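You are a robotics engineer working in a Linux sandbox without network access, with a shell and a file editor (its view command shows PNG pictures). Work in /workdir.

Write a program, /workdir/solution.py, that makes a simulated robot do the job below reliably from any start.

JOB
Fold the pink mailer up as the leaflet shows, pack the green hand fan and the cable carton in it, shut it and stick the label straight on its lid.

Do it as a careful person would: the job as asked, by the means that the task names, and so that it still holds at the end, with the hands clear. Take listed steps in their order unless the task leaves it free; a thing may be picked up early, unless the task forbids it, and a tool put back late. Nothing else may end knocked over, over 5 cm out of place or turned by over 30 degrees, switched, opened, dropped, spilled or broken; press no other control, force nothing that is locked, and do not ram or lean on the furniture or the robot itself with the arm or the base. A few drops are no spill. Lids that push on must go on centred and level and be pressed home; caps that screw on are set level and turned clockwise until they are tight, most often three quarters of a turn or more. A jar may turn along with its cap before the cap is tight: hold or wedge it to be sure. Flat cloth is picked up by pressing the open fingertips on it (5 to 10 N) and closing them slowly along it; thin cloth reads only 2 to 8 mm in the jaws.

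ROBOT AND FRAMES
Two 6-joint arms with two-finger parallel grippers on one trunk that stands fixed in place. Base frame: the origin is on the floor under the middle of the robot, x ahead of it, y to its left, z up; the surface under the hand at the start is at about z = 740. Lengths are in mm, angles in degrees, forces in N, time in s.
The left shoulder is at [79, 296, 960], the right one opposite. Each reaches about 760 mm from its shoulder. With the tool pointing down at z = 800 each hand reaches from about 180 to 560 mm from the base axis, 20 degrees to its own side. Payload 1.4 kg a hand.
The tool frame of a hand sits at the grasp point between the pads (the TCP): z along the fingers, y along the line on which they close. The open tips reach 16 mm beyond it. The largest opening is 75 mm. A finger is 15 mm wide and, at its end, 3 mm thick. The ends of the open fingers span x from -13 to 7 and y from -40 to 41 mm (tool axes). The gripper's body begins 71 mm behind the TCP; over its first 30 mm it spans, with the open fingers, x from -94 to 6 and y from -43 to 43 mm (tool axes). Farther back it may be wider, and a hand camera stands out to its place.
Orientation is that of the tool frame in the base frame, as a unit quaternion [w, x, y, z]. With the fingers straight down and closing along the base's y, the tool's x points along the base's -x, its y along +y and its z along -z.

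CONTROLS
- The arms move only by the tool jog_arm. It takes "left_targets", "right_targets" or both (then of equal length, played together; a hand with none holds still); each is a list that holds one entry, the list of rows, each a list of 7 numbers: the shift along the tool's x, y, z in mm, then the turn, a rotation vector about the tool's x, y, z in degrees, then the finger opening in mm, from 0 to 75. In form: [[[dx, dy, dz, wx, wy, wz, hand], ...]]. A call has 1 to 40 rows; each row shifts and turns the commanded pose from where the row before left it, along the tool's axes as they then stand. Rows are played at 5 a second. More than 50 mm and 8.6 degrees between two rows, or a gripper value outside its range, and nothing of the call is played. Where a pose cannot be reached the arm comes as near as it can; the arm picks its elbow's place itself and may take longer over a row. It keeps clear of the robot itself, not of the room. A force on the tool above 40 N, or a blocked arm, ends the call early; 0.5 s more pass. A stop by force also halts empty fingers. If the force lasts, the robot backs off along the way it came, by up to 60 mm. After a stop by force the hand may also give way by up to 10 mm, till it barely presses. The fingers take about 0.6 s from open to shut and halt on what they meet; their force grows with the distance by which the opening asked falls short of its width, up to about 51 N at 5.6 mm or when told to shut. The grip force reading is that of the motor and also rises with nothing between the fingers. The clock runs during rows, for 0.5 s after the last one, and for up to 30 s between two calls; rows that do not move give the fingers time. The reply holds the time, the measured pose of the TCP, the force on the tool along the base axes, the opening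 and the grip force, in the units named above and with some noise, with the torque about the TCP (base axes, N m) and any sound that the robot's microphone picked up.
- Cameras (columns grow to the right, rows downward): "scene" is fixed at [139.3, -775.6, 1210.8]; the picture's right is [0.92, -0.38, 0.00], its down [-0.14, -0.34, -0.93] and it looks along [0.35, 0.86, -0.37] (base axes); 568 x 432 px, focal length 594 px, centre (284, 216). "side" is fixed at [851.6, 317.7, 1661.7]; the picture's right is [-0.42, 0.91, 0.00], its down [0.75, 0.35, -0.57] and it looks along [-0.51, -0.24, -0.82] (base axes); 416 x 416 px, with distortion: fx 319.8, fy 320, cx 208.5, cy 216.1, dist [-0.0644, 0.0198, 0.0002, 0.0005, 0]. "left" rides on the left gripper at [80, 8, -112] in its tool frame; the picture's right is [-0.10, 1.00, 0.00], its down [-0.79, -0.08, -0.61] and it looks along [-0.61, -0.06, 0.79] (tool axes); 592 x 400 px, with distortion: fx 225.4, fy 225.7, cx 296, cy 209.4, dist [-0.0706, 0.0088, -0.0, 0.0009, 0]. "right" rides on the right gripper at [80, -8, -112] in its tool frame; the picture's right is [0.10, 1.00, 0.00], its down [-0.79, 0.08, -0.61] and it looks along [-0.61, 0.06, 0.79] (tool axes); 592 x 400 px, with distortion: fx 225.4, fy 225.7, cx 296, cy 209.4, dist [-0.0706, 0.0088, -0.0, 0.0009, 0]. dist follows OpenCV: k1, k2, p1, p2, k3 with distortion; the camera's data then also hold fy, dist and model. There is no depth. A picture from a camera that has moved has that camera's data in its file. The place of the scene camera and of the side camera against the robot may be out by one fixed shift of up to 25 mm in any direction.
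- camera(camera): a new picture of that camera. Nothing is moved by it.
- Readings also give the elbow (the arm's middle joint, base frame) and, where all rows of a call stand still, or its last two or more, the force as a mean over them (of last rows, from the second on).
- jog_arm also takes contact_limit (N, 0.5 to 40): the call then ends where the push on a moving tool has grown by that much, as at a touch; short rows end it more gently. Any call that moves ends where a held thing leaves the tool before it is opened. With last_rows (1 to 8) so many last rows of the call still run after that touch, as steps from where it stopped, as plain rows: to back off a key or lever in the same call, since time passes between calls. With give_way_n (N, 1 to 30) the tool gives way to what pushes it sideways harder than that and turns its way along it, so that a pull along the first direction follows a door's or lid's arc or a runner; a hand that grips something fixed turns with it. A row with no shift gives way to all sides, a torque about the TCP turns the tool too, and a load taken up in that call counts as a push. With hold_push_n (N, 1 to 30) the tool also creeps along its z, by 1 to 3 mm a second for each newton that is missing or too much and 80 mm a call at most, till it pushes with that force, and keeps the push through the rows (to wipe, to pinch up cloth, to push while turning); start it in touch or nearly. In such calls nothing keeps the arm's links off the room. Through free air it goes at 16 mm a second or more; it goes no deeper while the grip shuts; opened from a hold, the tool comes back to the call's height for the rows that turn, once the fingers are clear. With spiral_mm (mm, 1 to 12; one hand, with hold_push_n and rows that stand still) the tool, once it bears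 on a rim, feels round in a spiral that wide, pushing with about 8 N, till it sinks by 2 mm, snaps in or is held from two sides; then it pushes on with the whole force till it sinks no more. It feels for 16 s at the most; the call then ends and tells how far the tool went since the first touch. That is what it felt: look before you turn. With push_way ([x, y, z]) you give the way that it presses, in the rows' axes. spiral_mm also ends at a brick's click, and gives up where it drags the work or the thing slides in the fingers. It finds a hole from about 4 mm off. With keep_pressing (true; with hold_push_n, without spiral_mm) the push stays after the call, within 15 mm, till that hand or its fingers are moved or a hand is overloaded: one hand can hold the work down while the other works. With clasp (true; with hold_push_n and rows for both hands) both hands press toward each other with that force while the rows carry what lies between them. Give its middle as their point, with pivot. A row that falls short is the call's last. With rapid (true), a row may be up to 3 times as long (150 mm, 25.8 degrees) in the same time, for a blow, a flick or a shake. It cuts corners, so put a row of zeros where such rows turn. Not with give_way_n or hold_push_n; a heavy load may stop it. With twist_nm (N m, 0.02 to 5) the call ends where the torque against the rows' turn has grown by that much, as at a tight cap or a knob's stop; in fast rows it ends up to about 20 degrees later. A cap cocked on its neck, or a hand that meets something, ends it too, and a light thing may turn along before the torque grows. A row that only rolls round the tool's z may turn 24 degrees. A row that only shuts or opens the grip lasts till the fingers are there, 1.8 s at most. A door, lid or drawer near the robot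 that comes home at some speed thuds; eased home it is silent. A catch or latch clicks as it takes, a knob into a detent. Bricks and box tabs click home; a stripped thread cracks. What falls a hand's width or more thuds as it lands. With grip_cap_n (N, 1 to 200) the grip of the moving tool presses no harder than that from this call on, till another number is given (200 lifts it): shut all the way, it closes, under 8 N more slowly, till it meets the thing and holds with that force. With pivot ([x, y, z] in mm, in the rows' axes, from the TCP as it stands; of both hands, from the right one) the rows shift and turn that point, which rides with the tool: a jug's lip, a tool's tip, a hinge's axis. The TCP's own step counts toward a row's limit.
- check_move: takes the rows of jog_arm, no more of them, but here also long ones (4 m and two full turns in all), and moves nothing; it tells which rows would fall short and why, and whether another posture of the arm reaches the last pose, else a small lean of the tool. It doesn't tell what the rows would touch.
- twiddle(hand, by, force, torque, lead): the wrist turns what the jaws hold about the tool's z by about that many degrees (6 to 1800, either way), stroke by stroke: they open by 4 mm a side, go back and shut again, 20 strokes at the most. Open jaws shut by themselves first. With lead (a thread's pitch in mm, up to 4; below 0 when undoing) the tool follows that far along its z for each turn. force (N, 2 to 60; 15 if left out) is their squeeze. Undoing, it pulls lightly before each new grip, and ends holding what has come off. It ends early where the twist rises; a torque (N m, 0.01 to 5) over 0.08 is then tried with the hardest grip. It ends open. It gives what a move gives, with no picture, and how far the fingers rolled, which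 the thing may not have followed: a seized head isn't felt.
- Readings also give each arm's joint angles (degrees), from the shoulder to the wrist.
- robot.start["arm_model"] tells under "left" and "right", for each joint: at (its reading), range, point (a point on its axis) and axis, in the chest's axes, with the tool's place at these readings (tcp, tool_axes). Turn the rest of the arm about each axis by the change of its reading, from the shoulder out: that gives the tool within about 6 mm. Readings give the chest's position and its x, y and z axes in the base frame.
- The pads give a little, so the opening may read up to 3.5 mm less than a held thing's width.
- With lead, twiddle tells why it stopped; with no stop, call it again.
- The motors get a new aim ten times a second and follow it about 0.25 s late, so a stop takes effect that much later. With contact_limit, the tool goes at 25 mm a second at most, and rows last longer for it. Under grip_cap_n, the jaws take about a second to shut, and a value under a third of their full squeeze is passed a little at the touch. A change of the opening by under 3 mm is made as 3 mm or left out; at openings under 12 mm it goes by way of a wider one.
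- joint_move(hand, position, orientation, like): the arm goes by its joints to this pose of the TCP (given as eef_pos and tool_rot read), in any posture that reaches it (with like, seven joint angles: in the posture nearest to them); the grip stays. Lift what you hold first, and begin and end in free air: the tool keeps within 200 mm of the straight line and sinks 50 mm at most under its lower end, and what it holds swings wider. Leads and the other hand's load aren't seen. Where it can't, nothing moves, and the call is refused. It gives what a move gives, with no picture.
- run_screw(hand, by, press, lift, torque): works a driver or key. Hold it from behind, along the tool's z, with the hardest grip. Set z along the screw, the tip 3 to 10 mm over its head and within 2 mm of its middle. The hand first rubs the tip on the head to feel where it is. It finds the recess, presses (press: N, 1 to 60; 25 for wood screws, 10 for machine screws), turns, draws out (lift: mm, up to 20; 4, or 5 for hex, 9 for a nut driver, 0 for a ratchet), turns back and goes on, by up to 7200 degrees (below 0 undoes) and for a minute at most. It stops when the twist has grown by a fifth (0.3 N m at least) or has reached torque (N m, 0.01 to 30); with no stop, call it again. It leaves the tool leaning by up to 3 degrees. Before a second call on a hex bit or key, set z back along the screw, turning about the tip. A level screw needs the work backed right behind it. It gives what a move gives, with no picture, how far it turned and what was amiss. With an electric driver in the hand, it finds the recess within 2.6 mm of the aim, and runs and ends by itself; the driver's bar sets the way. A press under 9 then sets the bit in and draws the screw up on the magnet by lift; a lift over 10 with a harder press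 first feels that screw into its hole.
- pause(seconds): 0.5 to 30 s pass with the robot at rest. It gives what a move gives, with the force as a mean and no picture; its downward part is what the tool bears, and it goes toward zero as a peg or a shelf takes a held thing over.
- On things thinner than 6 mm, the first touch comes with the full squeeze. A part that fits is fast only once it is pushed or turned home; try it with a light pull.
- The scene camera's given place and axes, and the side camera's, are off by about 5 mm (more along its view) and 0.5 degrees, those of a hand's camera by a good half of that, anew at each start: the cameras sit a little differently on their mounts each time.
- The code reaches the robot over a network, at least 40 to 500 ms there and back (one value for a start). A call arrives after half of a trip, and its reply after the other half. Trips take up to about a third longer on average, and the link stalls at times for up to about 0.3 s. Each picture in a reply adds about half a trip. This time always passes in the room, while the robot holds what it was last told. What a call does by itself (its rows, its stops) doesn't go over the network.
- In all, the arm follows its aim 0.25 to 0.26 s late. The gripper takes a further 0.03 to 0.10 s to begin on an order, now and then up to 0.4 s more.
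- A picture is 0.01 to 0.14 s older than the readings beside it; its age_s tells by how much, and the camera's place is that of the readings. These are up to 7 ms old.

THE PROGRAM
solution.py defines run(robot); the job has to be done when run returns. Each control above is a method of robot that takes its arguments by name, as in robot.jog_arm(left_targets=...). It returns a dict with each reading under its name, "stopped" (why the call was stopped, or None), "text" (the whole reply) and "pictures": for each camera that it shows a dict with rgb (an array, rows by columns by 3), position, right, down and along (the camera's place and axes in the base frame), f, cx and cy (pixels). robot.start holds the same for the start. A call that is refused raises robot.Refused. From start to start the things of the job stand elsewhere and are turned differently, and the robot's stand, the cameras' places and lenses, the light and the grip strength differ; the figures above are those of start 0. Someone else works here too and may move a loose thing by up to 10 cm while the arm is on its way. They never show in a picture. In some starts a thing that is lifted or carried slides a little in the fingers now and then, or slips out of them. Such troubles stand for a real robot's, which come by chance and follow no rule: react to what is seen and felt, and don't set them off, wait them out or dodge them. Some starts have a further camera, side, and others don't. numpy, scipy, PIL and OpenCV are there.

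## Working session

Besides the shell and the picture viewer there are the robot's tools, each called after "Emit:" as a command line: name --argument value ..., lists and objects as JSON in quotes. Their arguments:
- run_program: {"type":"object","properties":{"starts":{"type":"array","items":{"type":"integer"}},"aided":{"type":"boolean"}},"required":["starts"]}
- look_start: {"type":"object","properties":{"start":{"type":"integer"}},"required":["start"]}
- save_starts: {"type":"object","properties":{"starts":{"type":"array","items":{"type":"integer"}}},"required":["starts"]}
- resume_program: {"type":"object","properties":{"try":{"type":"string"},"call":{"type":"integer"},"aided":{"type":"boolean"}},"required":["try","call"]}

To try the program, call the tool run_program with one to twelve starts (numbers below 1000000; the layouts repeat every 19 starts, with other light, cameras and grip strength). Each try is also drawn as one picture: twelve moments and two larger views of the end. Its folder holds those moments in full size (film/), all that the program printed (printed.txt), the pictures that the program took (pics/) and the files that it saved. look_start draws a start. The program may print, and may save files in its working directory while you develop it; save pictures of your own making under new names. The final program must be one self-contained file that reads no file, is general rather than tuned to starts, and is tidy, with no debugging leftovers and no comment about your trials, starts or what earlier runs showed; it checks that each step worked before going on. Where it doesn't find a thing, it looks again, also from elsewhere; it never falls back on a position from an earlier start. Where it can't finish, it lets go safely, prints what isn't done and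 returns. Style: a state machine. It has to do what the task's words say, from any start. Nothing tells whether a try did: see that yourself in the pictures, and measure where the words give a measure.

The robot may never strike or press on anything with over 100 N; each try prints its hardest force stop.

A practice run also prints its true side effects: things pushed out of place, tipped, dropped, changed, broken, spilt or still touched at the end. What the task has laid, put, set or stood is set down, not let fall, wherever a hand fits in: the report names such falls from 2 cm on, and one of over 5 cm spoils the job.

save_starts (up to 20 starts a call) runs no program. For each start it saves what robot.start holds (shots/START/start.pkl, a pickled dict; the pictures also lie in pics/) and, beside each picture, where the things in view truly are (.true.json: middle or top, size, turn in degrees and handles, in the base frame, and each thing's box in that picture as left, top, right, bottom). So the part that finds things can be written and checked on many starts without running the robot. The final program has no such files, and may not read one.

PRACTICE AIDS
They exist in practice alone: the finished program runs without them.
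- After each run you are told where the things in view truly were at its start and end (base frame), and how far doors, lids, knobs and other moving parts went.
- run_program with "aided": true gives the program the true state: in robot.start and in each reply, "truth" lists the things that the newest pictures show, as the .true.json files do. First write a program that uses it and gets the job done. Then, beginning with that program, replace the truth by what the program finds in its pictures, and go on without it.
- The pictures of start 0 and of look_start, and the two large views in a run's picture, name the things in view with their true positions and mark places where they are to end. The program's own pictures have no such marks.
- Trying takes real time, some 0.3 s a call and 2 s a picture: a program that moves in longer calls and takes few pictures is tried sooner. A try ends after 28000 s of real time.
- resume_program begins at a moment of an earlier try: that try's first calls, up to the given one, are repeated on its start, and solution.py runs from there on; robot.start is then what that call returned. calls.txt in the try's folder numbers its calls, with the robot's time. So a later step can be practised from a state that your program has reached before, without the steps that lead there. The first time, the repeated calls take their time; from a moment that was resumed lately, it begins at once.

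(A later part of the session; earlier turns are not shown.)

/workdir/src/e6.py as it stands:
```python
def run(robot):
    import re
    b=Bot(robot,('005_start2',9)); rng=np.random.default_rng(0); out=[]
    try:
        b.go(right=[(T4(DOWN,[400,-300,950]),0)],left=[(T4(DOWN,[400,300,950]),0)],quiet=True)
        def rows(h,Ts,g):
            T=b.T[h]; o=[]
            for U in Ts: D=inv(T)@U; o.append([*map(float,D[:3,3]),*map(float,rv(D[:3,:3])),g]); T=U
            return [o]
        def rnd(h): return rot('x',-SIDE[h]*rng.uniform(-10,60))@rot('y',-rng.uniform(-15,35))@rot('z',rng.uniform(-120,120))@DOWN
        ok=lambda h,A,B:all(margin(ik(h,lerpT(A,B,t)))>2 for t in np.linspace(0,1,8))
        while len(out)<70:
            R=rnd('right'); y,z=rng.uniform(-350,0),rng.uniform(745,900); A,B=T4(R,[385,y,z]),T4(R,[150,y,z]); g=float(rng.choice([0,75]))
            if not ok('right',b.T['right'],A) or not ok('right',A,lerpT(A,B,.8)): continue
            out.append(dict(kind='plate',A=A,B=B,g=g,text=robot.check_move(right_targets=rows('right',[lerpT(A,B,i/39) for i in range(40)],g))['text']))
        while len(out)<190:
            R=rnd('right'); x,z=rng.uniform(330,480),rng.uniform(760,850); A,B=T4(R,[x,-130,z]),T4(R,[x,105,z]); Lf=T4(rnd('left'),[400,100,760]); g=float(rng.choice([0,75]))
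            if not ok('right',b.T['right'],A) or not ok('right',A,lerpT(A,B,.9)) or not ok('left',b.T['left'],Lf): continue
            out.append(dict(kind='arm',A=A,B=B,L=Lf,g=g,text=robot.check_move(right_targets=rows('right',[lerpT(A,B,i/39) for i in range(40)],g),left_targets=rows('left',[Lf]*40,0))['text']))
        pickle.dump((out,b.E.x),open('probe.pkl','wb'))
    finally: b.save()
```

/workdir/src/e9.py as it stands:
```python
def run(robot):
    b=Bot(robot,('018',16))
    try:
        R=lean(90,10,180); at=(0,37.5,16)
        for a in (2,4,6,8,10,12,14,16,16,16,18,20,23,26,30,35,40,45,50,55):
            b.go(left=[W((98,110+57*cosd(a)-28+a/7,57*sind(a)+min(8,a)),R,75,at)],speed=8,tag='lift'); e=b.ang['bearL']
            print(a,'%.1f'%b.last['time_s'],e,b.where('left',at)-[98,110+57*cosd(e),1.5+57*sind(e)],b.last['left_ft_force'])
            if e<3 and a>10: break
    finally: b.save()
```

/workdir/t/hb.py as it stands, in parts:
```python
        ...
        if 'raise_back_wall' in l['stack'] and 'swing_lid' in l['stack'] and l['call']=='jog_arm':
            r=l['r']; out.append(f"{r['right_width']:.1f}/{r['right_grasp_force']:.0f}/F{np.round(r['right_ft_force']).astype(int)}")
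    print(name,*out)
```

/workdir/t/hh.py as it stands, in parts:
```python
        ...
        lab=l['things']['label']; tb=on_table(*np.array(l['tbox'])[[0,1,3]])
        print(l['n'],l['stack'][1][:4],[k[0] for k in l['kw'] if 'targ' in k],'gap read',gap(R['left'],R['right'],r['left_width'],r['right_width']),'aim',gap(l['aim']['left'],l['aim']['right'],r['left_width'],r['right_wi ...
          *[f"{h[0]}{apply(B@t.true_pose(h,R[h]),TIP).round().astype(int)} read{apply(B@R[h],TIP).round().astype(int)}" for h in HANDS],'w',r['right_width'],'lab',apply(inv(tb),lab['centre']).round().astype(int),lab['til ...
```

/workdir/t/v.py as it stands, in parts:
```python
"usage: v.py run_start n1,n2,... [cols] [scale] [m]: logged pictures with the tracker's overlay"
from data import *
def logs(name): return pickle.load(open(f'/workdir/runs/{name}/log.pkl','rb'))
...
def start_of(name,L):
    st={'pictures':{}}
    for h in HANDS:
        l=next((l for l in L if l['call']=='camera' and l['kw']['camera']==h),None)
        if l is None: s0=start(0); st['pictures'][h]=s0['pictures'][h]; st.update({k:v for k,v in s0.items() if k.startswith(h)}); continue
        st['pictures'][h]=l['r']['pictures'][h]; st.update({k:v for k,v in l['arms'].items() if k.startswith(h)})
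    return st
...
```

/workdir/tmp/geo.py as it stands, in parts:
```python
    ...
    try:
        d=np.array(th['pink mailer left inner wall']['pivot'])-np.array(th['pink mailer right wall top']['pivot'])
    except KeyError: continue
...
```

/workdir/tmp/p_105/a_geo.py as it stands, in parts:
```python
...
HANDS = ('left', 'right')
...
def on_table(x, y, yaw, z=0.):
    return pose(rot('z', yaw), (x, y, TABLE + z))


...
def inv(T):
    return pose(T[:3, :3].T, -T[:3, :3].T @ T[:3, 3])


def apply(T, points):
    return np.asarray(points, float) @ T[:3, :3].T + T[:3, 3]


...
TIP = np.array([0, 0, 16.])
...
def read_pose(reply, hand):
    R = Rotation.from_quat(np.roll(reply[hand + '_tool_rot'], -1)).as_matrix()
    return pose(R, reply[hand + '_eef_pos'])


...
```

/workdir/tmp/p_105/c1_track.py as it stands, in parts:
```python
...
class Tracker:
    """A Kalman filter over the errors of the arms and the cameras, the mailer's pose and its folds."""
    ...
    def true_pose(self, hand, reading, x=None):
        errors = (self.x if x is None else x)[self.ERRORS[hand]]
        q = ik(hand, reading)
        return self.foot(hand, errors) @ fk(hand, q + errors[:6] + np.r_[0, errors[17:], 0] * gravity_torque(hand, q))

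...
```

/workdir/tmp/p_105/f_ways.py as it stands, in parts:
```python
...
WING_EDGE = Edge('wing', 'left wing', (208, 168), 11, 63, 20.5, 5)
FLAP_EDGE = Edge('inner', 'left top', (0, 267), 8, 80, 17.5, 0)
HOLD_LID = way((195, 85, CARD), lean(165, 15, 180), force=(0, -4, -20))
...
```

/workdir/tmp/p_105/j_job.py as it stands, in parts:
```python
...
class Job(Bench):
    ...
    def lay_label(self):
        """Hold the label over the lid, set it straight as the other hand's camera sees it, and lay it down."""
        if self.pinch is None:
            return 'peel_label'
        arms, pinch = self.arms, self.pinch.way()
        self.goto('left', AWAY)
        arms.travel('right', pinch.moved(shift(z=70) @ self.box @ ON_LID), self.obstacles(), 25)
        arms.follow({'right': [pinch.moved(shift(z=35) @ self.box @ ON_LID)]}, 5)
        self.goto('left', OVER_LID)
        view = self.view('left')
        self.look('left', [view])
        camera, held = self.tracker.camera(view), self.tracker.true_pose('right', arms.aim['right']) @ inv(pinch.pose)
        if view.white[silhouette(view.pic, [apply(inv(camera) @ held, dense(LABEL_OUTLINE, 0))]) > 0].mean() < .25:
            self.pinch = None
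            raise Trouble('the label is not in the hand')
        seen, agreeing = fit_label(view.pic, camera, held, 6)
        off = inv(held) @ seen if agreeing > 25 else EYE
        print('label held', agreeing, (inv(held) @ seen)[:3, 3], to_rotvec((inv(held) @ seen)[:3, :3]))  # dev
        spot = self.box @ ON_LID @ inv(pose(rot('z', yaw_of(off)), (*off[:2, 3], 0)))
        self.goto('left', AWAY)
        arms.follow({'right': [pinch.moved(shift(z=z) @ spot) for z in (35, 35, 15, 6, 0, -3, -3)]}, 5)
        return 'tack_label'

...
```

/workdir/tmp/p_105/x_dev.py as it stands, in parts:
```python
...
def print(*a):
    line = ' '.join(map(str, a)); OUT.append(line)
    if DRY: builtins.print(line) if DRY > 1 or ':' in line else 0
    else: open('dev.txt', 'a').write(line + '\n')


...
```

```bash
cd /workdir/t; python3 - <<'E'
from v import *
for st,a,b in ((114,348,362),(128,347,361),(126,0,0),(129,264,292)):
    L=logs(f'105_start{st}')
    if st==126: a=next(l['n'] for l in L if 'tack_label' in l['stack'])-2; b=a+22
    print('---',st)
    for l in L:
        if a<=l['n']<=b:
            r=l['arms'] if l['call']=='camera' else l['r']; th=l['things'].get('label'); B=on_table(*np.array(l['tbox'])[[0,1,3]])
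            if st==129:
                print(l['n'],l['number'],l['call'],l['stack'][2:-1][:3],*[f"{k[5:8]}={l['ang'][k]:.0f}" for k in ('left outer','left top','left inner')],'w',r['left_width'],r['left_ft_force'],repr([x for x in r['text'].split('\n') if 'click' in x or 'stopp' in x])[:90])
            else: print(l['n'],l['number'],l['call'],l['stack'][1:3],apply(inv(B),th['centre']).round(),th['tilt'],th['yaw'],'w',r['right_width'],r['right_ft_force'],r['left_ft_force'],np.round(l['tbox'][:2]), 'box' in str(l['r'].get('truth')) )
E
```

```text
--- 114
348 555 jog_arm ['lay_label', 'goto'] [ -2.   2. 106.] 32 -93.0 w 0.0 [-0.1, -1.4, 0.3] [1.1, -0.6, 0.0] [375. 130.] False
349 556 camera ['lay_label', 'view'] [ -2.   2. 106.] 32 -93.0 w 0.0 [-0.1, -1.4, 0.3] [1.1, -0.6, 0.0] [375. 130.] False
350 558 jog_arm ['lay_label', 'goto'] [ -2.   2. 106.] 32 -93.0 w 0.0 [-0.2, -1.5, -0.1] [-1.6, -0.2, -0.2] [375. 130.] False
351 560 jog_arm ['lay_label', 'follow'] [ 5.  1. 89.] 2 -92.0 w 0.0 [-0.2, -1.3, 1.2] [-2.2, 0.3, -0.1] [375. 130.] False
352 562 jog_arm ['tack_label', 'dab'] [ 5.  1. 89.] 2 -92.0 w 0.0 [-1.4, -1.2, 1.1] [-2.0, 0.3, 0.2] [375. 130.] False
353 564 jog_arm ['tack_label', 'dab'] [ 5.  1. 88.] 2 -92.0 w 0.0 [-0.5, -0.2, 0.8] [0.0, -0.2, -1.5] [375. 130.] False
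354 566 jog_arm ['release_label', 'goto'] [ 5.  1. 88.] 2 -92.0 w 0.0 [0.0, 0.1, 1.2] [2.5, -0.9, 0.0] [375. 130.] False
355 568 jog_arm ['release_label', 'do'] [ 5.  1. 88.] 1 -92.0 w 0.0 [-0.9, -1.2, -0.2] [3.2, 0.5, 16.7] [375. 130.] False
356 570 jog_arm ['release_label', 'follow'] [ 5.  1. 87.] 1 -92.0 w 10.1 [-0.4, -2.9, 0.8] [1.0, -0.5, 17.3] [375. 130.] False
357 572 jog_arm ['release_label', 'follow'] [ 5.  0. 90.] 1 -92.0 w 10.1 [0.5, -8.5, 0.4] [2.2, 0.1, 18.1] [375. 130.] False
358 574 jog_arm ['release_label', 'follow'] [ 5.  0. 89.] 1 -92.0 w 10.1 [0.3, 0.2, -0.6] [0.2, 0.4, 17.8] [375. 130.] False
359 576 jog_arm ['release_label', 'do'] [ 5.  0. 86.] 1 -92.0 w 10.1 [-0.1, 0.7, -0.2] [-0.5, 0.4, -0.6] [375. 130.] False
360 578 jog_arm ['press_label', 'step_aside'] [ 5.  0. 85.] 1 -92.0 w 0.0 [0.2, 0.4, 0.1] [-0.2, 0.1, -0.3] [375. 130.] False
361 580 jog_arm ['press_label', 'approach'] [ 5.  0. 85.] 1 -92.0 w 0.0 [1.2, -0.1, 0.1] [-1.0, 0.8, 0.1] [375. 130.] False
362 581 camera ['press_label', 'approach'] [ 5.  0. 85.] 1 -92.0 w 0.0 [1.2, -0.1, 0.1] [-1.0, 0.8, 0.1] [375. 130.] False
--- 128
347 553 jog_arm ['lay_label', 'goto'] [ -3.  -1. 106.] 34 -95.0 w 0.2 [0.5, 0.1, 0.3] [0.0, 0.8, -0.6] [374.  34.] False
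348 554 camera ['lay_label', 'view'] [ -3.  -1. 106.] 34 -95.0 w 0.2 [0.5, 0.1, 0.3] [0.0, 0.8, -0.6] [374.  34.] False
349 556 jog_arm ['lay_label', 'goto'] [ -3.  -1. 106.] 34 -94.0 w 0.2 [-0.2, -0.6, 1.2] [1.3, -0.2, -0.1] [374.  34.] False
350 558 jog_arm ['lay_label', 'follow'] [ 4.  1. 87.] 4 -93.0 w 0.0 [0.2, -0.3, 0.0] [0.5, -0.4, 1.2] [374.  34.] False
351 560 jog_arm ['tack_label', 'dab'] [ 4.  1. 87.] 4 -93.0 w 0.0 [-0.3, -0.1, -0.2] [-1.0, -0.2, -0.3] [374.  34.] False
352 562 jog_arm ['tack_label', 'dab'] [ 4.  1. 87.] 4 -93.0 w 0.0 [-0.1, -0.7, 0.2] [-0.3, -1.2, -0.7] [374.  34.] False
353 564 jog_arm ['release_label', 'goto'] [ 4.  1. 87.] 4 -93.0 w 0.2 [-0.3, 0.2, 0.6] [-2.1, 0.0, -0.5] [374.  34.] False
354 566 jog_arm ['release_label', 'do'] [ 4.  0. 87.] 4 -93.0 w 0.2 [-0.5, 0.1, 1.3] [-0.1, -1.5, 18.2] [374.  34.] False
355 568 jog_arm ['release_label', 'follow'] [ 4.  0. 85.] 3 -93.0 w 10.3 [-0.3, -0.1, -0.6] [-0.8, -1.3, 18.2] [374.  34.] False
356 570 jog_arm ['release_label', 'follow'] [-32.  -3.  85.] 5 -93.0 w 10.3 [1.1, 1.2, -0.3] [-0.7, -1.7, 18.3] [374.  34.] False
357 572 jog_arm ['release_label', 'follow'] [-41.  -3.  98.] 24 -94.0 w 10.3 [-0.3, -0.3, -0.5] [-0.1, -1.7, 17.3] [374.  34.] False
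358 574 jog_arm ['release_label', 'do'] [-41.  -3.  98.] 24 -94.0 w 10.3 [0.4, 0.3, -0.3] [0.7, -0.1, -1.2] [374.  34.] False
359 576 jog_arm ['press_label', 'step_aside'] [ -25. -198.   84.] 101 178.0 w 0.0 [-1.2, -0.5, -0.2] [0.0, -1.0, -1.3] [374.  34.] False
360 578 jog_arm ['press_label', 'approach'] [ -25. -198.   84.] 101 178.0 w 0.0 [-0.3, -0.6, 0.3] [-1.8, 1.3, 0.0] [374.  34.] False
361 579 camera ['press_label', 'approach'] [ -25. -198.   84.] 101 178.0 w 0.0 [-0.3, -0.6, 0.3] [-1.8, 1.3, 0.0] [374.  34.] False
--- 126
339 543 jog_arm ['lay_label', 'goto'] [ -4.  -2. 109.] 35 -93.0 w 0.0 [-0.3, 0.7, 0.7] [3.6, 0.5, -0.5] [381.  63.] False
340 545 jog_arm ['lay_label', 'follow'] [ 5.  2. 90.] 2 -92.0 w 0.0 [-0.2, 6.7, 0.0] [0.5, 0.1, 0.0] [381.  63.] False
341 547 jog_arm ['tack_label', 'dab'] [ 5.  2. 90.] 2 -92.0 w 0.0 [0.7, 0.4, 0.4] [-2.1, 0.1, -0.1] [381.  63.] False
342 549 jog_arm ['tack_label', 'dab'] [ 5.  2. 90.] 2 -92.0 w 0.0 [-1.3, 0.3, 0.5] [-3.3, 1.8, -1.1] [381.  63.] False
343 551 jog_arm ['release_label', 'goto'] [ 5.  2. 90.] 2 -92.0 w 0.0 [0.0, 0.3, -0.1] [1.9, -0.2, 0.0] [381.  63.] False
344 553 jog_arm ['release_label', 'do'] [ 5.  2. 90.] 1 -92.0 w 0.0 [0.2, 0.6, 1.0] [0.5, -0.1, 18.7] [381.  63.] False
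345 555 jog_arm ['release_label', 'follow'] [ 5.  2. 88.] 1 -92.0 w 10.3 [0.1, -2.2, 0.1] [1.8, -1.1, 19.1] [381.  63.] False
346 557 jog_arm ['release_label', 'follow'] [ 5.  2. 80.] 1 -92.0 w 10.3 [0.3, -0.5, -0.7] [3.4, -0.7, 19.1] [381.  63.] False
347 559 camera ['view'] [ 5.  2. 80.] 1 -92.0 w 10.3 [0.3, -0.5, -0.7] [3.4, -0.7, 19.1] [381.  63.] False
348 560 camera ['view'] [ 5.  2. 80.] 1 -92.0 w 10.3 [0.3, -0.5, -0.7] [3.4, -0.7, 19.1] [381.  63.] False
349 561 camera ['view'] [ 5.  2. 79.] 1 -92.0 w 10.3 [0.3, -0.5, -0.7] [3.4, -0.7, 19.1] [381.  63.] False
350 562 camera ['view'] [ 5.  2. 79.] 1 -92.0 w 10.3 [0.3, -0.5, -0.7] [3.4, -0.7, 19.1] [381.  63.] False
351 564 jog_arm ['recover', 'follow'] [ 5.  2. 80.] 2 -91.0 w 10.3 [-0.1, 0.8, -0.9] [-0.7, 0.4, -0.2] [379.  63.] False
352 567 jog_arm ['press_label', 'step_aside'] [ 5.  2. 80.] 2 -91.0 w 0.0 [-0.7, 0.3, 0.2] [0.5, -0.9, -0.7] [379.  63.] False
353 569 jog_arm ['press_label', 'approach'] [ 5.  2. 80.] 2 -91.0 w 0.0 [-1.2, -0.5, -0.1] [0.4, -0.3, 0.7] [379.  63.] False
354 570 camera ['press_label', 'approach'] [ 5.  2. 80.] 2 -91.0 w 0.0 [-1.2, -0.5, -0.1] [0.4, -0.3, 0.7] [379.  63.] False
355 572 jog_arm ['press_label', 'dab'] [ 5.  2. 80.] 2 -91.0 w 0.0 [-1.4, -0.1, 0.2] [-1.5, 1.0, 0.2] [379.  63.] False
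356 574 jog_arm ['press_label', 'dab'] [ 6.  2. 80.] 1 -91.0 w 0.0 [-1.9, -0.1, -0.1] [-1.0, 1.0, 4.9] [378.  63.] False
357 576 jog_arm ['press_label', 'dab'] [ 6.  2. 80.] 2 -91.0 w 0.0 [-0.9, -0.2, 0.4] [-0.2, -0.6, 0.6] [378.  63.] False
358 578 jog_arm ['press_label', 'dab'] [ 6.  2. 80.] 2 -91.0 w 0.0 [-1.6, 0.5, -0.7] [0.2, -0.1, -1.0] [378.  63.] False
359 580 jog_arm ['press_label', 'goto'] [ 6.  2. 80.] 2 -91.0 w 0.0 [-0.7, 0.0, -0.5] [-0.1, -0.8, 0.1] [378.  63.] False
360 581 camera ['press_label', 'view'] [ 6.  2. 80.] 2 -91.0 w 0.0 [-0.7, 0.0, -0.5] [-0.1, -0.8, 0.1] [378.  63.] False
361 583 jog_arm ['press_label', 'step_aside'] [ 6.  2. 80.] 2 -91.0 w 0.0 [-0.6, 0.0, 0.0] [-0.9, 0.0, -0.1] [378.  63.] False
--- 129
264 410 camera ['roll_side', 'lift_edge', 'check'] out=-0 top=13 inn=1 w 50.5 [-0.1, -0.7, -0.6] []
265 412 jog_arm ['roll_side', 'approach', 'goto'] out=-0 top=13 inn=1 w 0.0 [0.4, 0.6, 0.3] []
266 413 camera ['roll_side', 'approach', 'look'] out=-0 top=13 inn=1 w 0.0 [0.4, 0.6, 0.3] []
267 415 jog_arm ['roll_side', 'do', 'follow'] out=90 top=33 inn=11 w 0.0 [-0.8, 2.3, 1.4] []
268 417 jog_arm ['roll_side', 'do', 'follow'] out=90 top=86 inn=11 w 74.9 [-1.4, 0.9, 2.2] []
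269 419 jog_arm ['roll_side', 'do', 'follow'] out=90 top=99 inn=60 w 30.4 [-0.4, 0.2, 2.4] []
270 421 jog_arm ['roll_side', 'lock_side', 'do'] out=90 top=70 inn=110 w 8.6 [-2.5, 1.2, 1.8] []
271 423 jog_arm ['roll_side', 'lock_side', 'do'] out=90 top=69 inn=110 w 12.5 [-1.0, -0.2, 5.8] []
272 425 jog_arm ['roll_side', 'lock_side', 'do'] out=90 top=70 inn=110 w 8.6 [-0.6, 0.5, -1.0] ['stopped in row 11 (left hand): the force on the tool passed its limit at 40 N (the readi
273 426 camera [] out=90 top=70 inn=110 w 8.6 [-0.6, 0.5, -1.0] ['stopped in row 11 (left hand): the force on the tool passed its limit at 40 N (the readi
274 427 camera [] out=90 top=70 inn=110 w 8.6 [-0.6, 0.5, -1.0] ['stopped in row 11 (left hand): the force on the tool passed its limit at 40 N (the readi
275 428 camera [] out=90 top=70 inn=110 w 8.6 [-0.6, 0.5, -1.0] ['stopped in row 11 (left hand): the force on the tool passed its limit at 40 N (the readi
276 429 camera [] out=90 top=70 inn=110 w 8.6 [-0.6, 0.5, -1.0] ['stopped in row 11 (left hand): the force on the tool passed its limit at 40 N (the readi
277 431 jog_arm ['follow'] out=90 top=69 inn=110 w 22.4 [0.7, 0.0, -2.0] []
278 433 jog_arm ['let_go', 'follow'] out=90 top=69 inn=110 w 22.4 [0.5, 0.3, -1.1] []
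279 435 jog_arm ['goto', 'travel'] out=90 top=69 inn=110 w 0.0 [-1.9, 0.5, 0.5] []
280 437 jog_arm ['goto', 'travel'] out=90 top=69 inn=110 w 0.0 [-0.8, -0.7, 0.1] []
281 438 camera ['views'] out=90 top=69 inn=110 w 0.0 [-0.8, -0.7, 0.1] []
282 439 camera ['views'] out=90 top=69 inn=110 w 0.0 [-0.8, -0.7, 0.1] []
283 440 camera ['views'] out=90 top=69 inn=110 w 0.0 [-0.8, -0.7, 0.1] []
284 441 camera ['views'] out=90 top=69 inn=110 w 0.0 [-0.8, -0.7, 0.1] []
285 442 camera ['check', 'check', 'views'] out=90 top=69 inn=110 w 0.0 [-0.8, -0.7, 0.1] []
286 443 camera ['check', 'check', 'views'] out=90 top=69 inn=110 w 0.0 [-0.8, -0.7, 0.1] []
287 444 camera ['check', 'check', 'views'] out=90 top=69 inn=110 w 0.0 [-0.8, -0.7, 0.1] []
288 445 camera ['check', 'check', 'views'] out=90 top=69 inn=110 w 0.0 [-0.8, -0.7, 0.1] []
289 447 jog_arm ['hold', 'approach', 'goto'] out=90 top=69 inn=110 w 0.0 [-1.0, -0.3, 0.4] []
290 448 camera ['hold', 'approach', 'look'] out=90 top=69 inn=110 w 0.0 [-1.0, -0.3, 0.4] []
291 450 jog_arm ['hold', 'do', 'follow'] out=90 top=69 inn=109 w 0.0 [-1.1, 0.2, -0.6] []
292 452 jog_arm ['step_aside', 'let_go', 'follow'] out=90 top=69 inn=109 w 0.0 [-1.2, 0.4, -0.2] []
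```

```bash
cd /workdir/t; python3 v.py 105:114 349,362,369,370,371,372 3 0.8 r; python3 - <<'E'
from v import *
L=logs('105_start114')
for l in L:
    if 362<=l['n']<=372:
        r=l['arms'] if l['call']=='camera' else l['r']; th=l['things'].get('label'); print(l['n'],l['number'],l['call'],l['stack'][1:3],th['centre'],th['tilt'],th['yaw'],l['things']['lid']['centre'],r['left_eef_pos'],r['left_ft_force'])
E
```

```text
362 581 camera ['press_label', 'approach'] [380.0, 130.0, 825.0] 1 -92.0 [376.0, 130.0, 818.0] [404.2, 93.4, 925.6] [-1.0, 0.8, 0.1]
363 583 jog_arm ['press_label', 'dab'] [380.0, 130.0, 825.0] 1 -92.0 [376.0, 130.0, 818.0] [408.7, 95.3, 861.4] [-1.6, 0.4, -0.2]
364 585 jog_arm ['press_label', 'dab'] [395.0, 126.0, 839.0] 80 -89.0 [457.0, 125.0, 815.0] [377.8, 145.6, 849.9] [-2.8, 1.3, 0.3]
365 587 jog_arm ['press_label', 'dab'] [393.0, 128.0, 845.0] 83 -93.0 [455.0, 126.0, 815.0] [344.1, 165.6, 838.3] [-1.2, 0.0, -0.6]
366 589 jog_arm ['press_label', 'dab'] [392.0, 126.0, 845.0] 89 -92.0 [454.0, 125.0, 815.0] [342.3, 99.3, 846.2] [0.6, -0.3, -2.7]
367 591 jog_arm ['press_label', 'goto'] [388.0, 127.0, 860.0] 94 -93.0 [454.0, 125.0, 815.0] [402.1, 96.0, 920.7] [0.1, 0.6, 0.1]
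368 592 camera ['press_label', 'view'] [388.0, 128.0, 860.0] 94 -93.0 [454.0, 125.0, 815.0] [402.1, 96.0, 920.7] [0.1, 0.6, 0.1]
369 594 jog_arm ['press_label', 'step_aside'] [369.0, 125.0, 855.0] 118 -92.0 [454.0, 125.0, 815.0] [381.7, 337.1, 873.0] [0.0, 0.0, -0.5]
370 595 camera ['view'] [369.0, 125.0, 855.0] 118 -92.0 [454.0, 125.0, 815.0] [381.7, 337.1, 873.0] [0.0, 0.0, -0.5]
371 596 camera ['view'] [369.0, 125.0, 855.0] 118 -92.0 [454.0, 125.0, 815.0] [381.7, 337.1, 873.0] [0.0, 0.0, -0.5]
372 597 camera ['view'] [369.0, 125.0, 855.0] 118 -92.0 [454.0, 125.0, 815.0] [381.7, 337.1, 873.0] [0.0, 0.0, -0.5]
```

View /workdir/tmp/a.png

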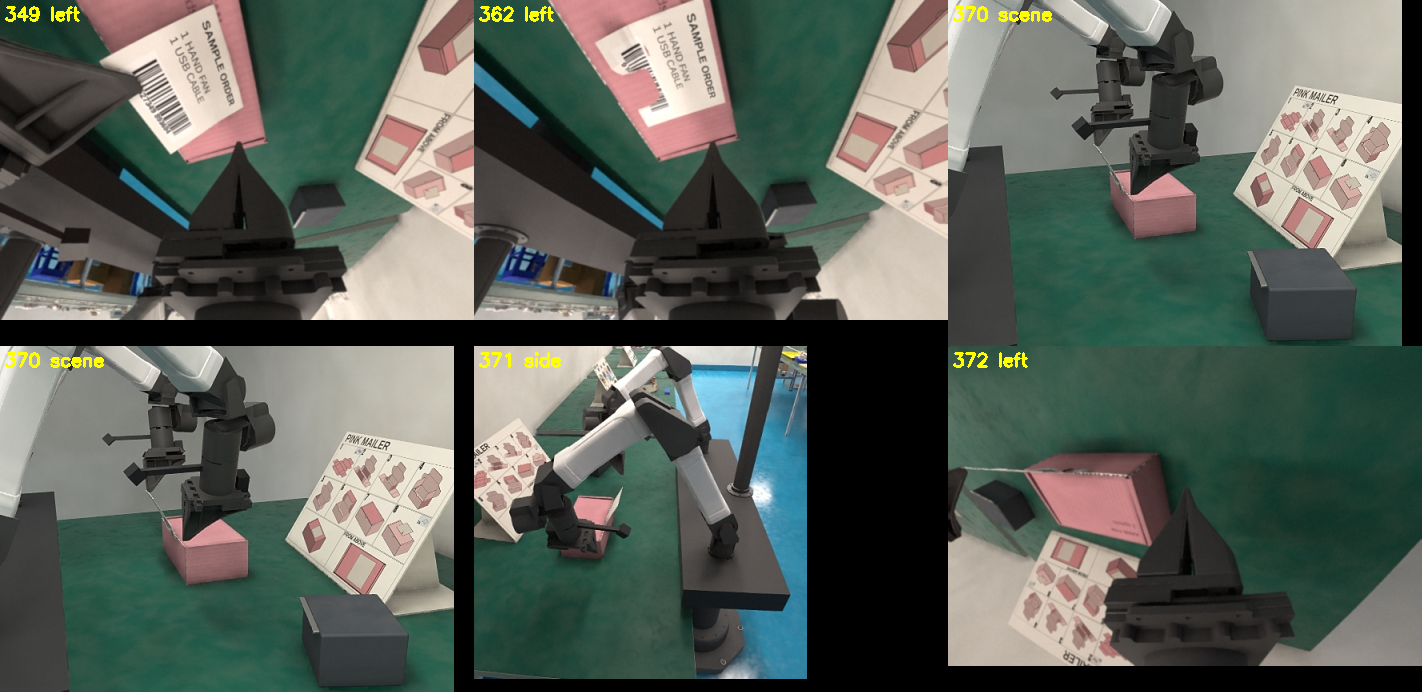

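```bash
cd /workdir/t; python3 - <<'E'
from v import *
ims=[]
for st in (114,116,119,124,129,131):
    L=logs(f'105_start{st}'); l=next(l for l in L if l['call']=='camera' and l['stack'][1:3]==['press_label','approach'])
    im=l['r']['pictures']['left']['rgb'][:210,110:350,::-1]; im=cv2.resize(im,None,fx=2,fy=2,interpolation=cv2.INTER_CUBIC); cv2.putText(im,str(st),(4,20),0,.7,(0,255,255),2); ims.append(im)
    for m in L:
        if 'release_label' in m['stack'] and 'right_targets' in m['kw']:
            B=on_table(*np.array(m['tbox'])[[0,1,3]]); t=Tracker(start_of(f'105_start{st}',L)); t.x=m['x']; r=m['r']
            print(st,m['n'],apply(inv(B)@t.true_pose('right',read_pose(r,'right')),TIP).round(),apply(inv(B)@t.true_pose('right',m['aim']['right']),TIP).round(),r['right_ft_force'],apply(inv(B),m['things']['label']['centre']).round())
cv2.imwrite('/workdir/tmp/a.png',np.vstack([np.hstack(ims[i:i+3]) for i in (0,3)]))
E
```

```text
114 356 [-18.  29.  92.] [-17.  28.  88.] [-0.4, -2.9, 0.8] [ 5.  1. 87.]
114 357 [-54.  26. 100.] [-57.  28.  96.] [0.5, -8.5, 0.4] [ 5.  0. 90.]
114 358 [-59.  26. 122.] [-62.  28. 123.] [0.3, 0.2, -0.6] [ 5.  0. 89.]
116 358 [-40.  34.  89.] [-38.  34.  88.] [-1.2, -0.8, -0.2] [ 4.  0. 86.]
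116 359 [-75.  31.  90.] [-77.  34.  96.] [0.7, -0.7, -1.6] [ 5.  0. 79.]
116 360 [-81.  32. 115.] [-82.  34. 123.] [1.1, -0.4, -1.3] [ 5.  0. 79.]
119 372 [-29.  30.  93.] [-29.  28.  88.] [-1.2, -0.5, 0.0] [ 4.  1. 88.]
119 373 [-69.  27.  93.] [-69.  28.  96.] [0.2, 0.0, -0.3] [ 4.  1. 80.]
119 374 [-73.  27. 119.] [-74.  28. 123.] [0.6, -4.1, -1.0] [ 4.  1. 80.]
124 383 [-18.  45.  85.] [-19.  44.  87.] [0.4, 0.9, -0.5] [ 3.  4. 84.]
124 384 [-56.  42.  92.] [-59.  44.  95.] [0.2, 0.2, -1.0] [ 3.  4. 77.]
124 385 [-60.  43. 118.] [-64.  44. 122.] [-0.1, 0.6, -1.2] [ 3.  4. 77.]
129 395 [-29.  35.  92.] [-25.  31.  88.] [-0.8, -0.2, 1.1] [ 4.  3. 86.]
129 396 [-67.  29.  90.] [-65.  30.  96.] [0.4, -0.1, -1.1] [ 4.  3. 80.]
129 397 [-71.  30. 118.] [-70.  30. 123.] [-0.3, 2.9, -1.9] [ 4.  3. 80.]
131 401 [-23.  30.  88.] [-23.  27.  88.] [0.3, -1.4, -0.3] [ 4.  2. 86.]
131 402 [-60.  28.  91.] [-63.  27.  96.] [1.3, 2.7, -1.4] [ 4.  2. 80.]
131 403 [-65.  27. 116.] [-68.  27. 123.] [0.3, -0.8, -0.8] [ 4.  2. 80.]
```

View /workdir/tmp/a.png

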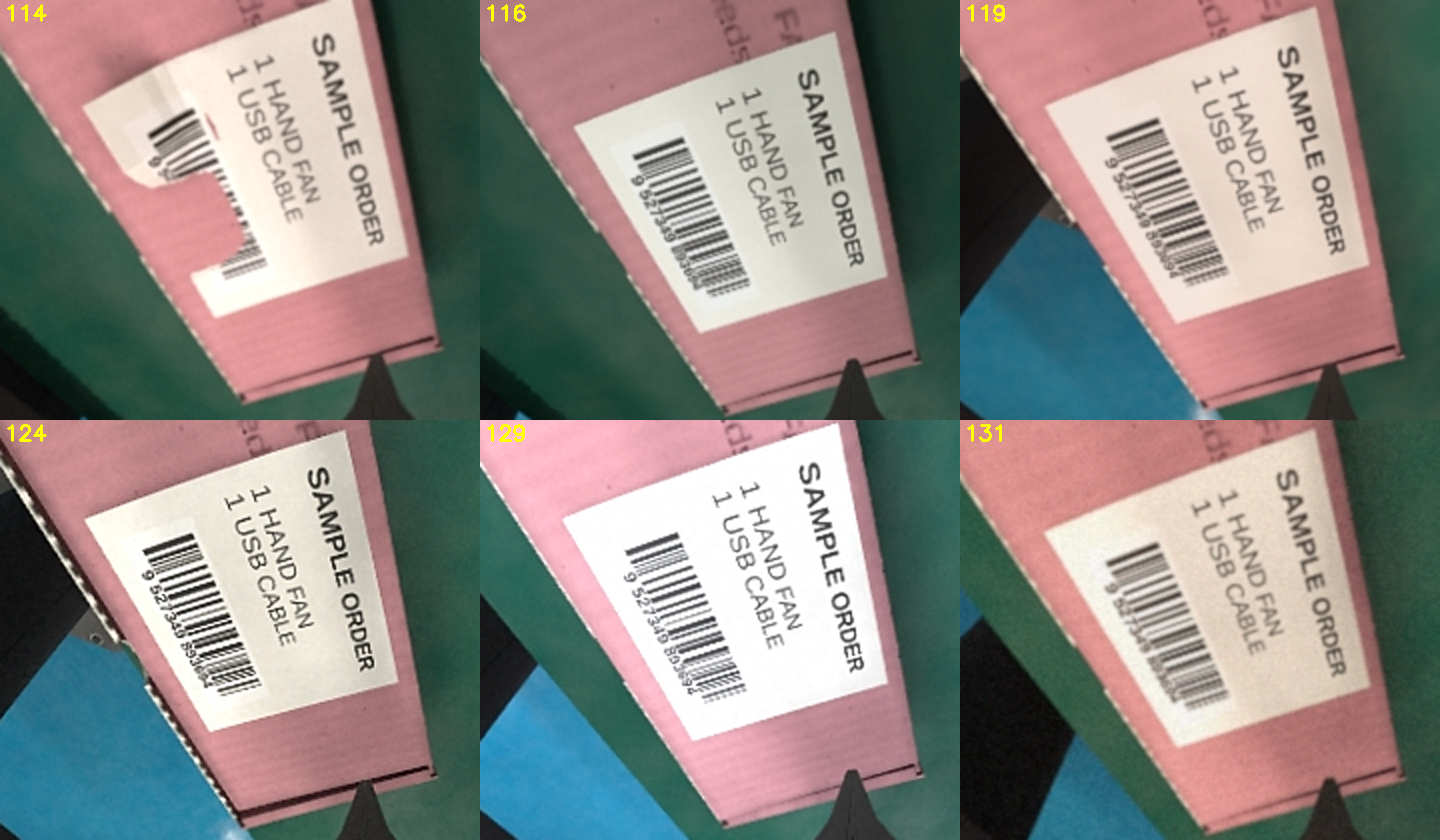

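```bash
cd /workdir/t; python3 - <<'E'
from v import *
import glob
for d in sorted(glob.glob('/workdir/runs/105_start*'))+sorted(glob.glob('/workdir/runs/102_start*')):
    name=d.split('/')[-1]; L=logs(name)
    for h in HANDS:
        out=[]
        for l in L:
            if 'lock_side' in l['stack'] and f'roll_{h}_side' in l['stack']:
                r=l['r']; out.append(f"{l['ang'][h+' top']:.0f}/{l['ang'][h+' inner']:.0f} w{r[h+'_width']:.0f} F{r[h+'_ft_force'][2]:.0f}"+'*'*r['text'].count('click')+'!'*bool(r['stopped']))
        print(name[9:],h[0],' | '.join(out[:-1] if '!' not in ''.join(out) else out))
E
```

```text
114 l 73/107 w9 F3 | 78/101 w13 F1 | 91/88 w13 F20** | 92/88 w13 F23
114 r 68/112 w9 F2 | 68/109 w13 F2 | 70/109 w13 F24 | 80/99 w13 F26** | 90/89 w13 F28
116 l 71/109 w9 F2 | 78/101 w14 F-0 | 91/88 w12 F18** | 92/88 w12 F22
116 r 69/111 w9 F3 | 69/108 w13 F1 | 87/92 w13 F21** | 91/88 w12 F24
119 l 69/111 w9 F3 | 69/110 w12 F2 | 91/89 w12 F20** | 91/88 w12 F24
119 r 69/111 w9 F2 | 69/108 w13 F2 | 70/109 w12 F24 | 70/109 w14 F28 | 80/99 w12 F27** | 90/89 w12 F28
121 l 81/89 w19 F6 | 72/108 w9 F1 | 78/101 w12 F0 | 90/89 w12 F20** | 91/88 w12 F24
121 r 69/111 w9 F4 | 69/108 w12 F1 | 87/92 w12 F20** | 91/89 w12 F23
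122 l 72/108 w9 F4 | 81/99 w12 F1** | 91/88 w13 F23
122 r 69/111 w8 F2 | 65/111 w13 F2 | 70/109 w12 F24 | 80/99 w12 F24** | 91/88 w12 F27
124 l 72/108 w9 F3 | 79/100 w13 F0 | 91/88 w12 F20** | 92/88 w13 F25
124 r 68/112 w9 F2 | 68/109 w13 F3 | 70/109 w12 F24 | 80/99 w12 F25** | 90/90 w12 F27
126 l 72/108 w9 F1 | 79/100 w12 F-1 | 90/89 w12 F19** | 91/89 w12 F22
126 r 69/111 w8 F3 | 70/107 w13 F3 | 88/92 w12 F20** | 91/89 w12 F24
127 l 73/108 w9 F5 | 80/99 w13 F0** | 91/88 w13 F22
127 r 69/111 w9 F3 | 69/107 w13 F3 | 70/108 w13 F25 | 89/92 w13 F26** | 90/89 w13 F26
128 l 71/109 w9 F2 | 78/102 w13 F1 | 92/88 w13 F22** | 92/87 w13 F26
128 r 69/111 w8 F3 | 68/108 w13 F2 | 70/109 w13 F26 | 70/109 w13 F28 | 70/109 w13 F29 | 80/99 w13 F29** | 91/89 w13 F29
129 l 70/110 w9 F2 | 69/110 w12 F6 | 70/110 w9 F-1!
129 r 69/111 w9 F1 | 67/110 w13 F0 | 82/98 w12 F24** | 91/89 w12 F26
131 l 72/108 w9 F3 | 79/100 w13 F1 | 90/89 w12 F20** | 91/88 w13 F24
131 r 69/111 w9 F2 | 68/109 w13 F2 | 79/100 w14 F23 | 90/89 w12 F26** | 91/89 w12 F27
132 l 69/111 w9 F2 | 69/110 w12 F2 | 90/89 w12 F20** | 91/88 w12 F23
132 r 69/111 w9 F2 | 67/110 w13 F1 | 70/109 w12 F24 | 81/99 w12 F26** | 90/89 w13 F28
100 l 71/109 w9 F3 | 78/101 w13 F0 | 91/89 w13 F20** | 92/88 w13 F24
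100 r 68/112 w8 F2 | 66/111 w13 F2 | 79/100 w14 F23 | 90/89 w13 F26** | 91/89 w13 F28
101 l 70/110 w9 F5 | 70/109 w13 F10 | 92/88 w12 F26** | 92/87 w12 F28
101 r 59/121 w8 F4 | 57/119 w13 F6 | 70/108 w12 F28 | 70/109 w12 F30 | 70/109 w12 F34 | 80/99 w12 F32** | 90/89 w12 F33
103 l 74/106 w9 F3 | 80/100 w13 F1 | 91/88 w13 F22** | 92/88 w13 F26
103 r 70/110 w9 F1 | 69/108 w13 F5 | 80/99 w12 F21** | 91/89 w13 F26
104 l 71/109 w9 F2 | 69/110 w14 F3 | 90/89 w14 F23** | 91/88 w12 F26
104 r 69/111 w9 F2 | 68/109 w13 F3 | 70/109 w12 F23 | 70/109 w14 F27 | 70/109 w14 F28 | 81/98 w12 F27** | 91/89 w12 F28
105 l 72/108 w9 F2 | 78/101 w12 F1 | 91/89 w12 F23** | 91/88 w12 F25
105 r 68/112 w9 F1 | 64/112 w13 F2 | 78/102 w14 F23 | 91/89 w12 F26** | 91/88 w12 F27
106 l 70/110 w8 F4 | 69/110 w13 F6 | 91/88 w12 F24** | 91/88 w12 F26
106 r 69/112 w8 F2 | 69/108 w13 F-0 | 70/109 w13 F28 | 81/99 w14 F28** | 91/89 w13 F29
111 l 76/104 w9 F3 | 79/100 w13 F0 | 91/89 w13 F22** | 92/88 w13 F25
111 r 69/111 w9 F4 | 70/107 w13 F5 | 88/92 w12 F21** | 91/89 w13 F25
112 l 73/107 w8 F2 | 78/101 w13 F2 | 91/88 w13 F21** | 92/88 w13 F25
112 r 70/111 w8 F2 | 69/110 w13 F2 | 91/88 w12 F24** | 92/88 w13 F26
95 l 72/108 w9 F6 | 81/99 w12 F2** | 91/89 w12 F21
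95 r 69/111 w8 F4 | 70/107 w14 F1 | 90/89 w13 F24** | 91/89 w13 F27
96 l 72/108 w9 F5 | 84/96 w13 F11** | 93/87 w13 F30
96 r 69/111 w9 F2 | 65/112 w13 F3 | 70/109 w13 F24 | 80/99 w13 F26** | 90/89 w12 F26
98 l 72/109 w9 F-0 | 80/100 w12 F1 | 91/89 w13 F20** | 91/88 w12 F23
98 r 69/111 w9 F3 | 69/108 w13 F2 | 70/109 w12 F26 | 81/99 w13 F28** | 90/90 w12 F30
99 l 73/107 w9 F4 | 79/100 w13 F1 | 91/88 w13 F21** | 92/88 w13 F26
99 r 68/112 w8 F6 | 69/108 w13 F1 | 70/108 w13 F24 | 91/88 w13 F26** | 92/88 w13 F28
```

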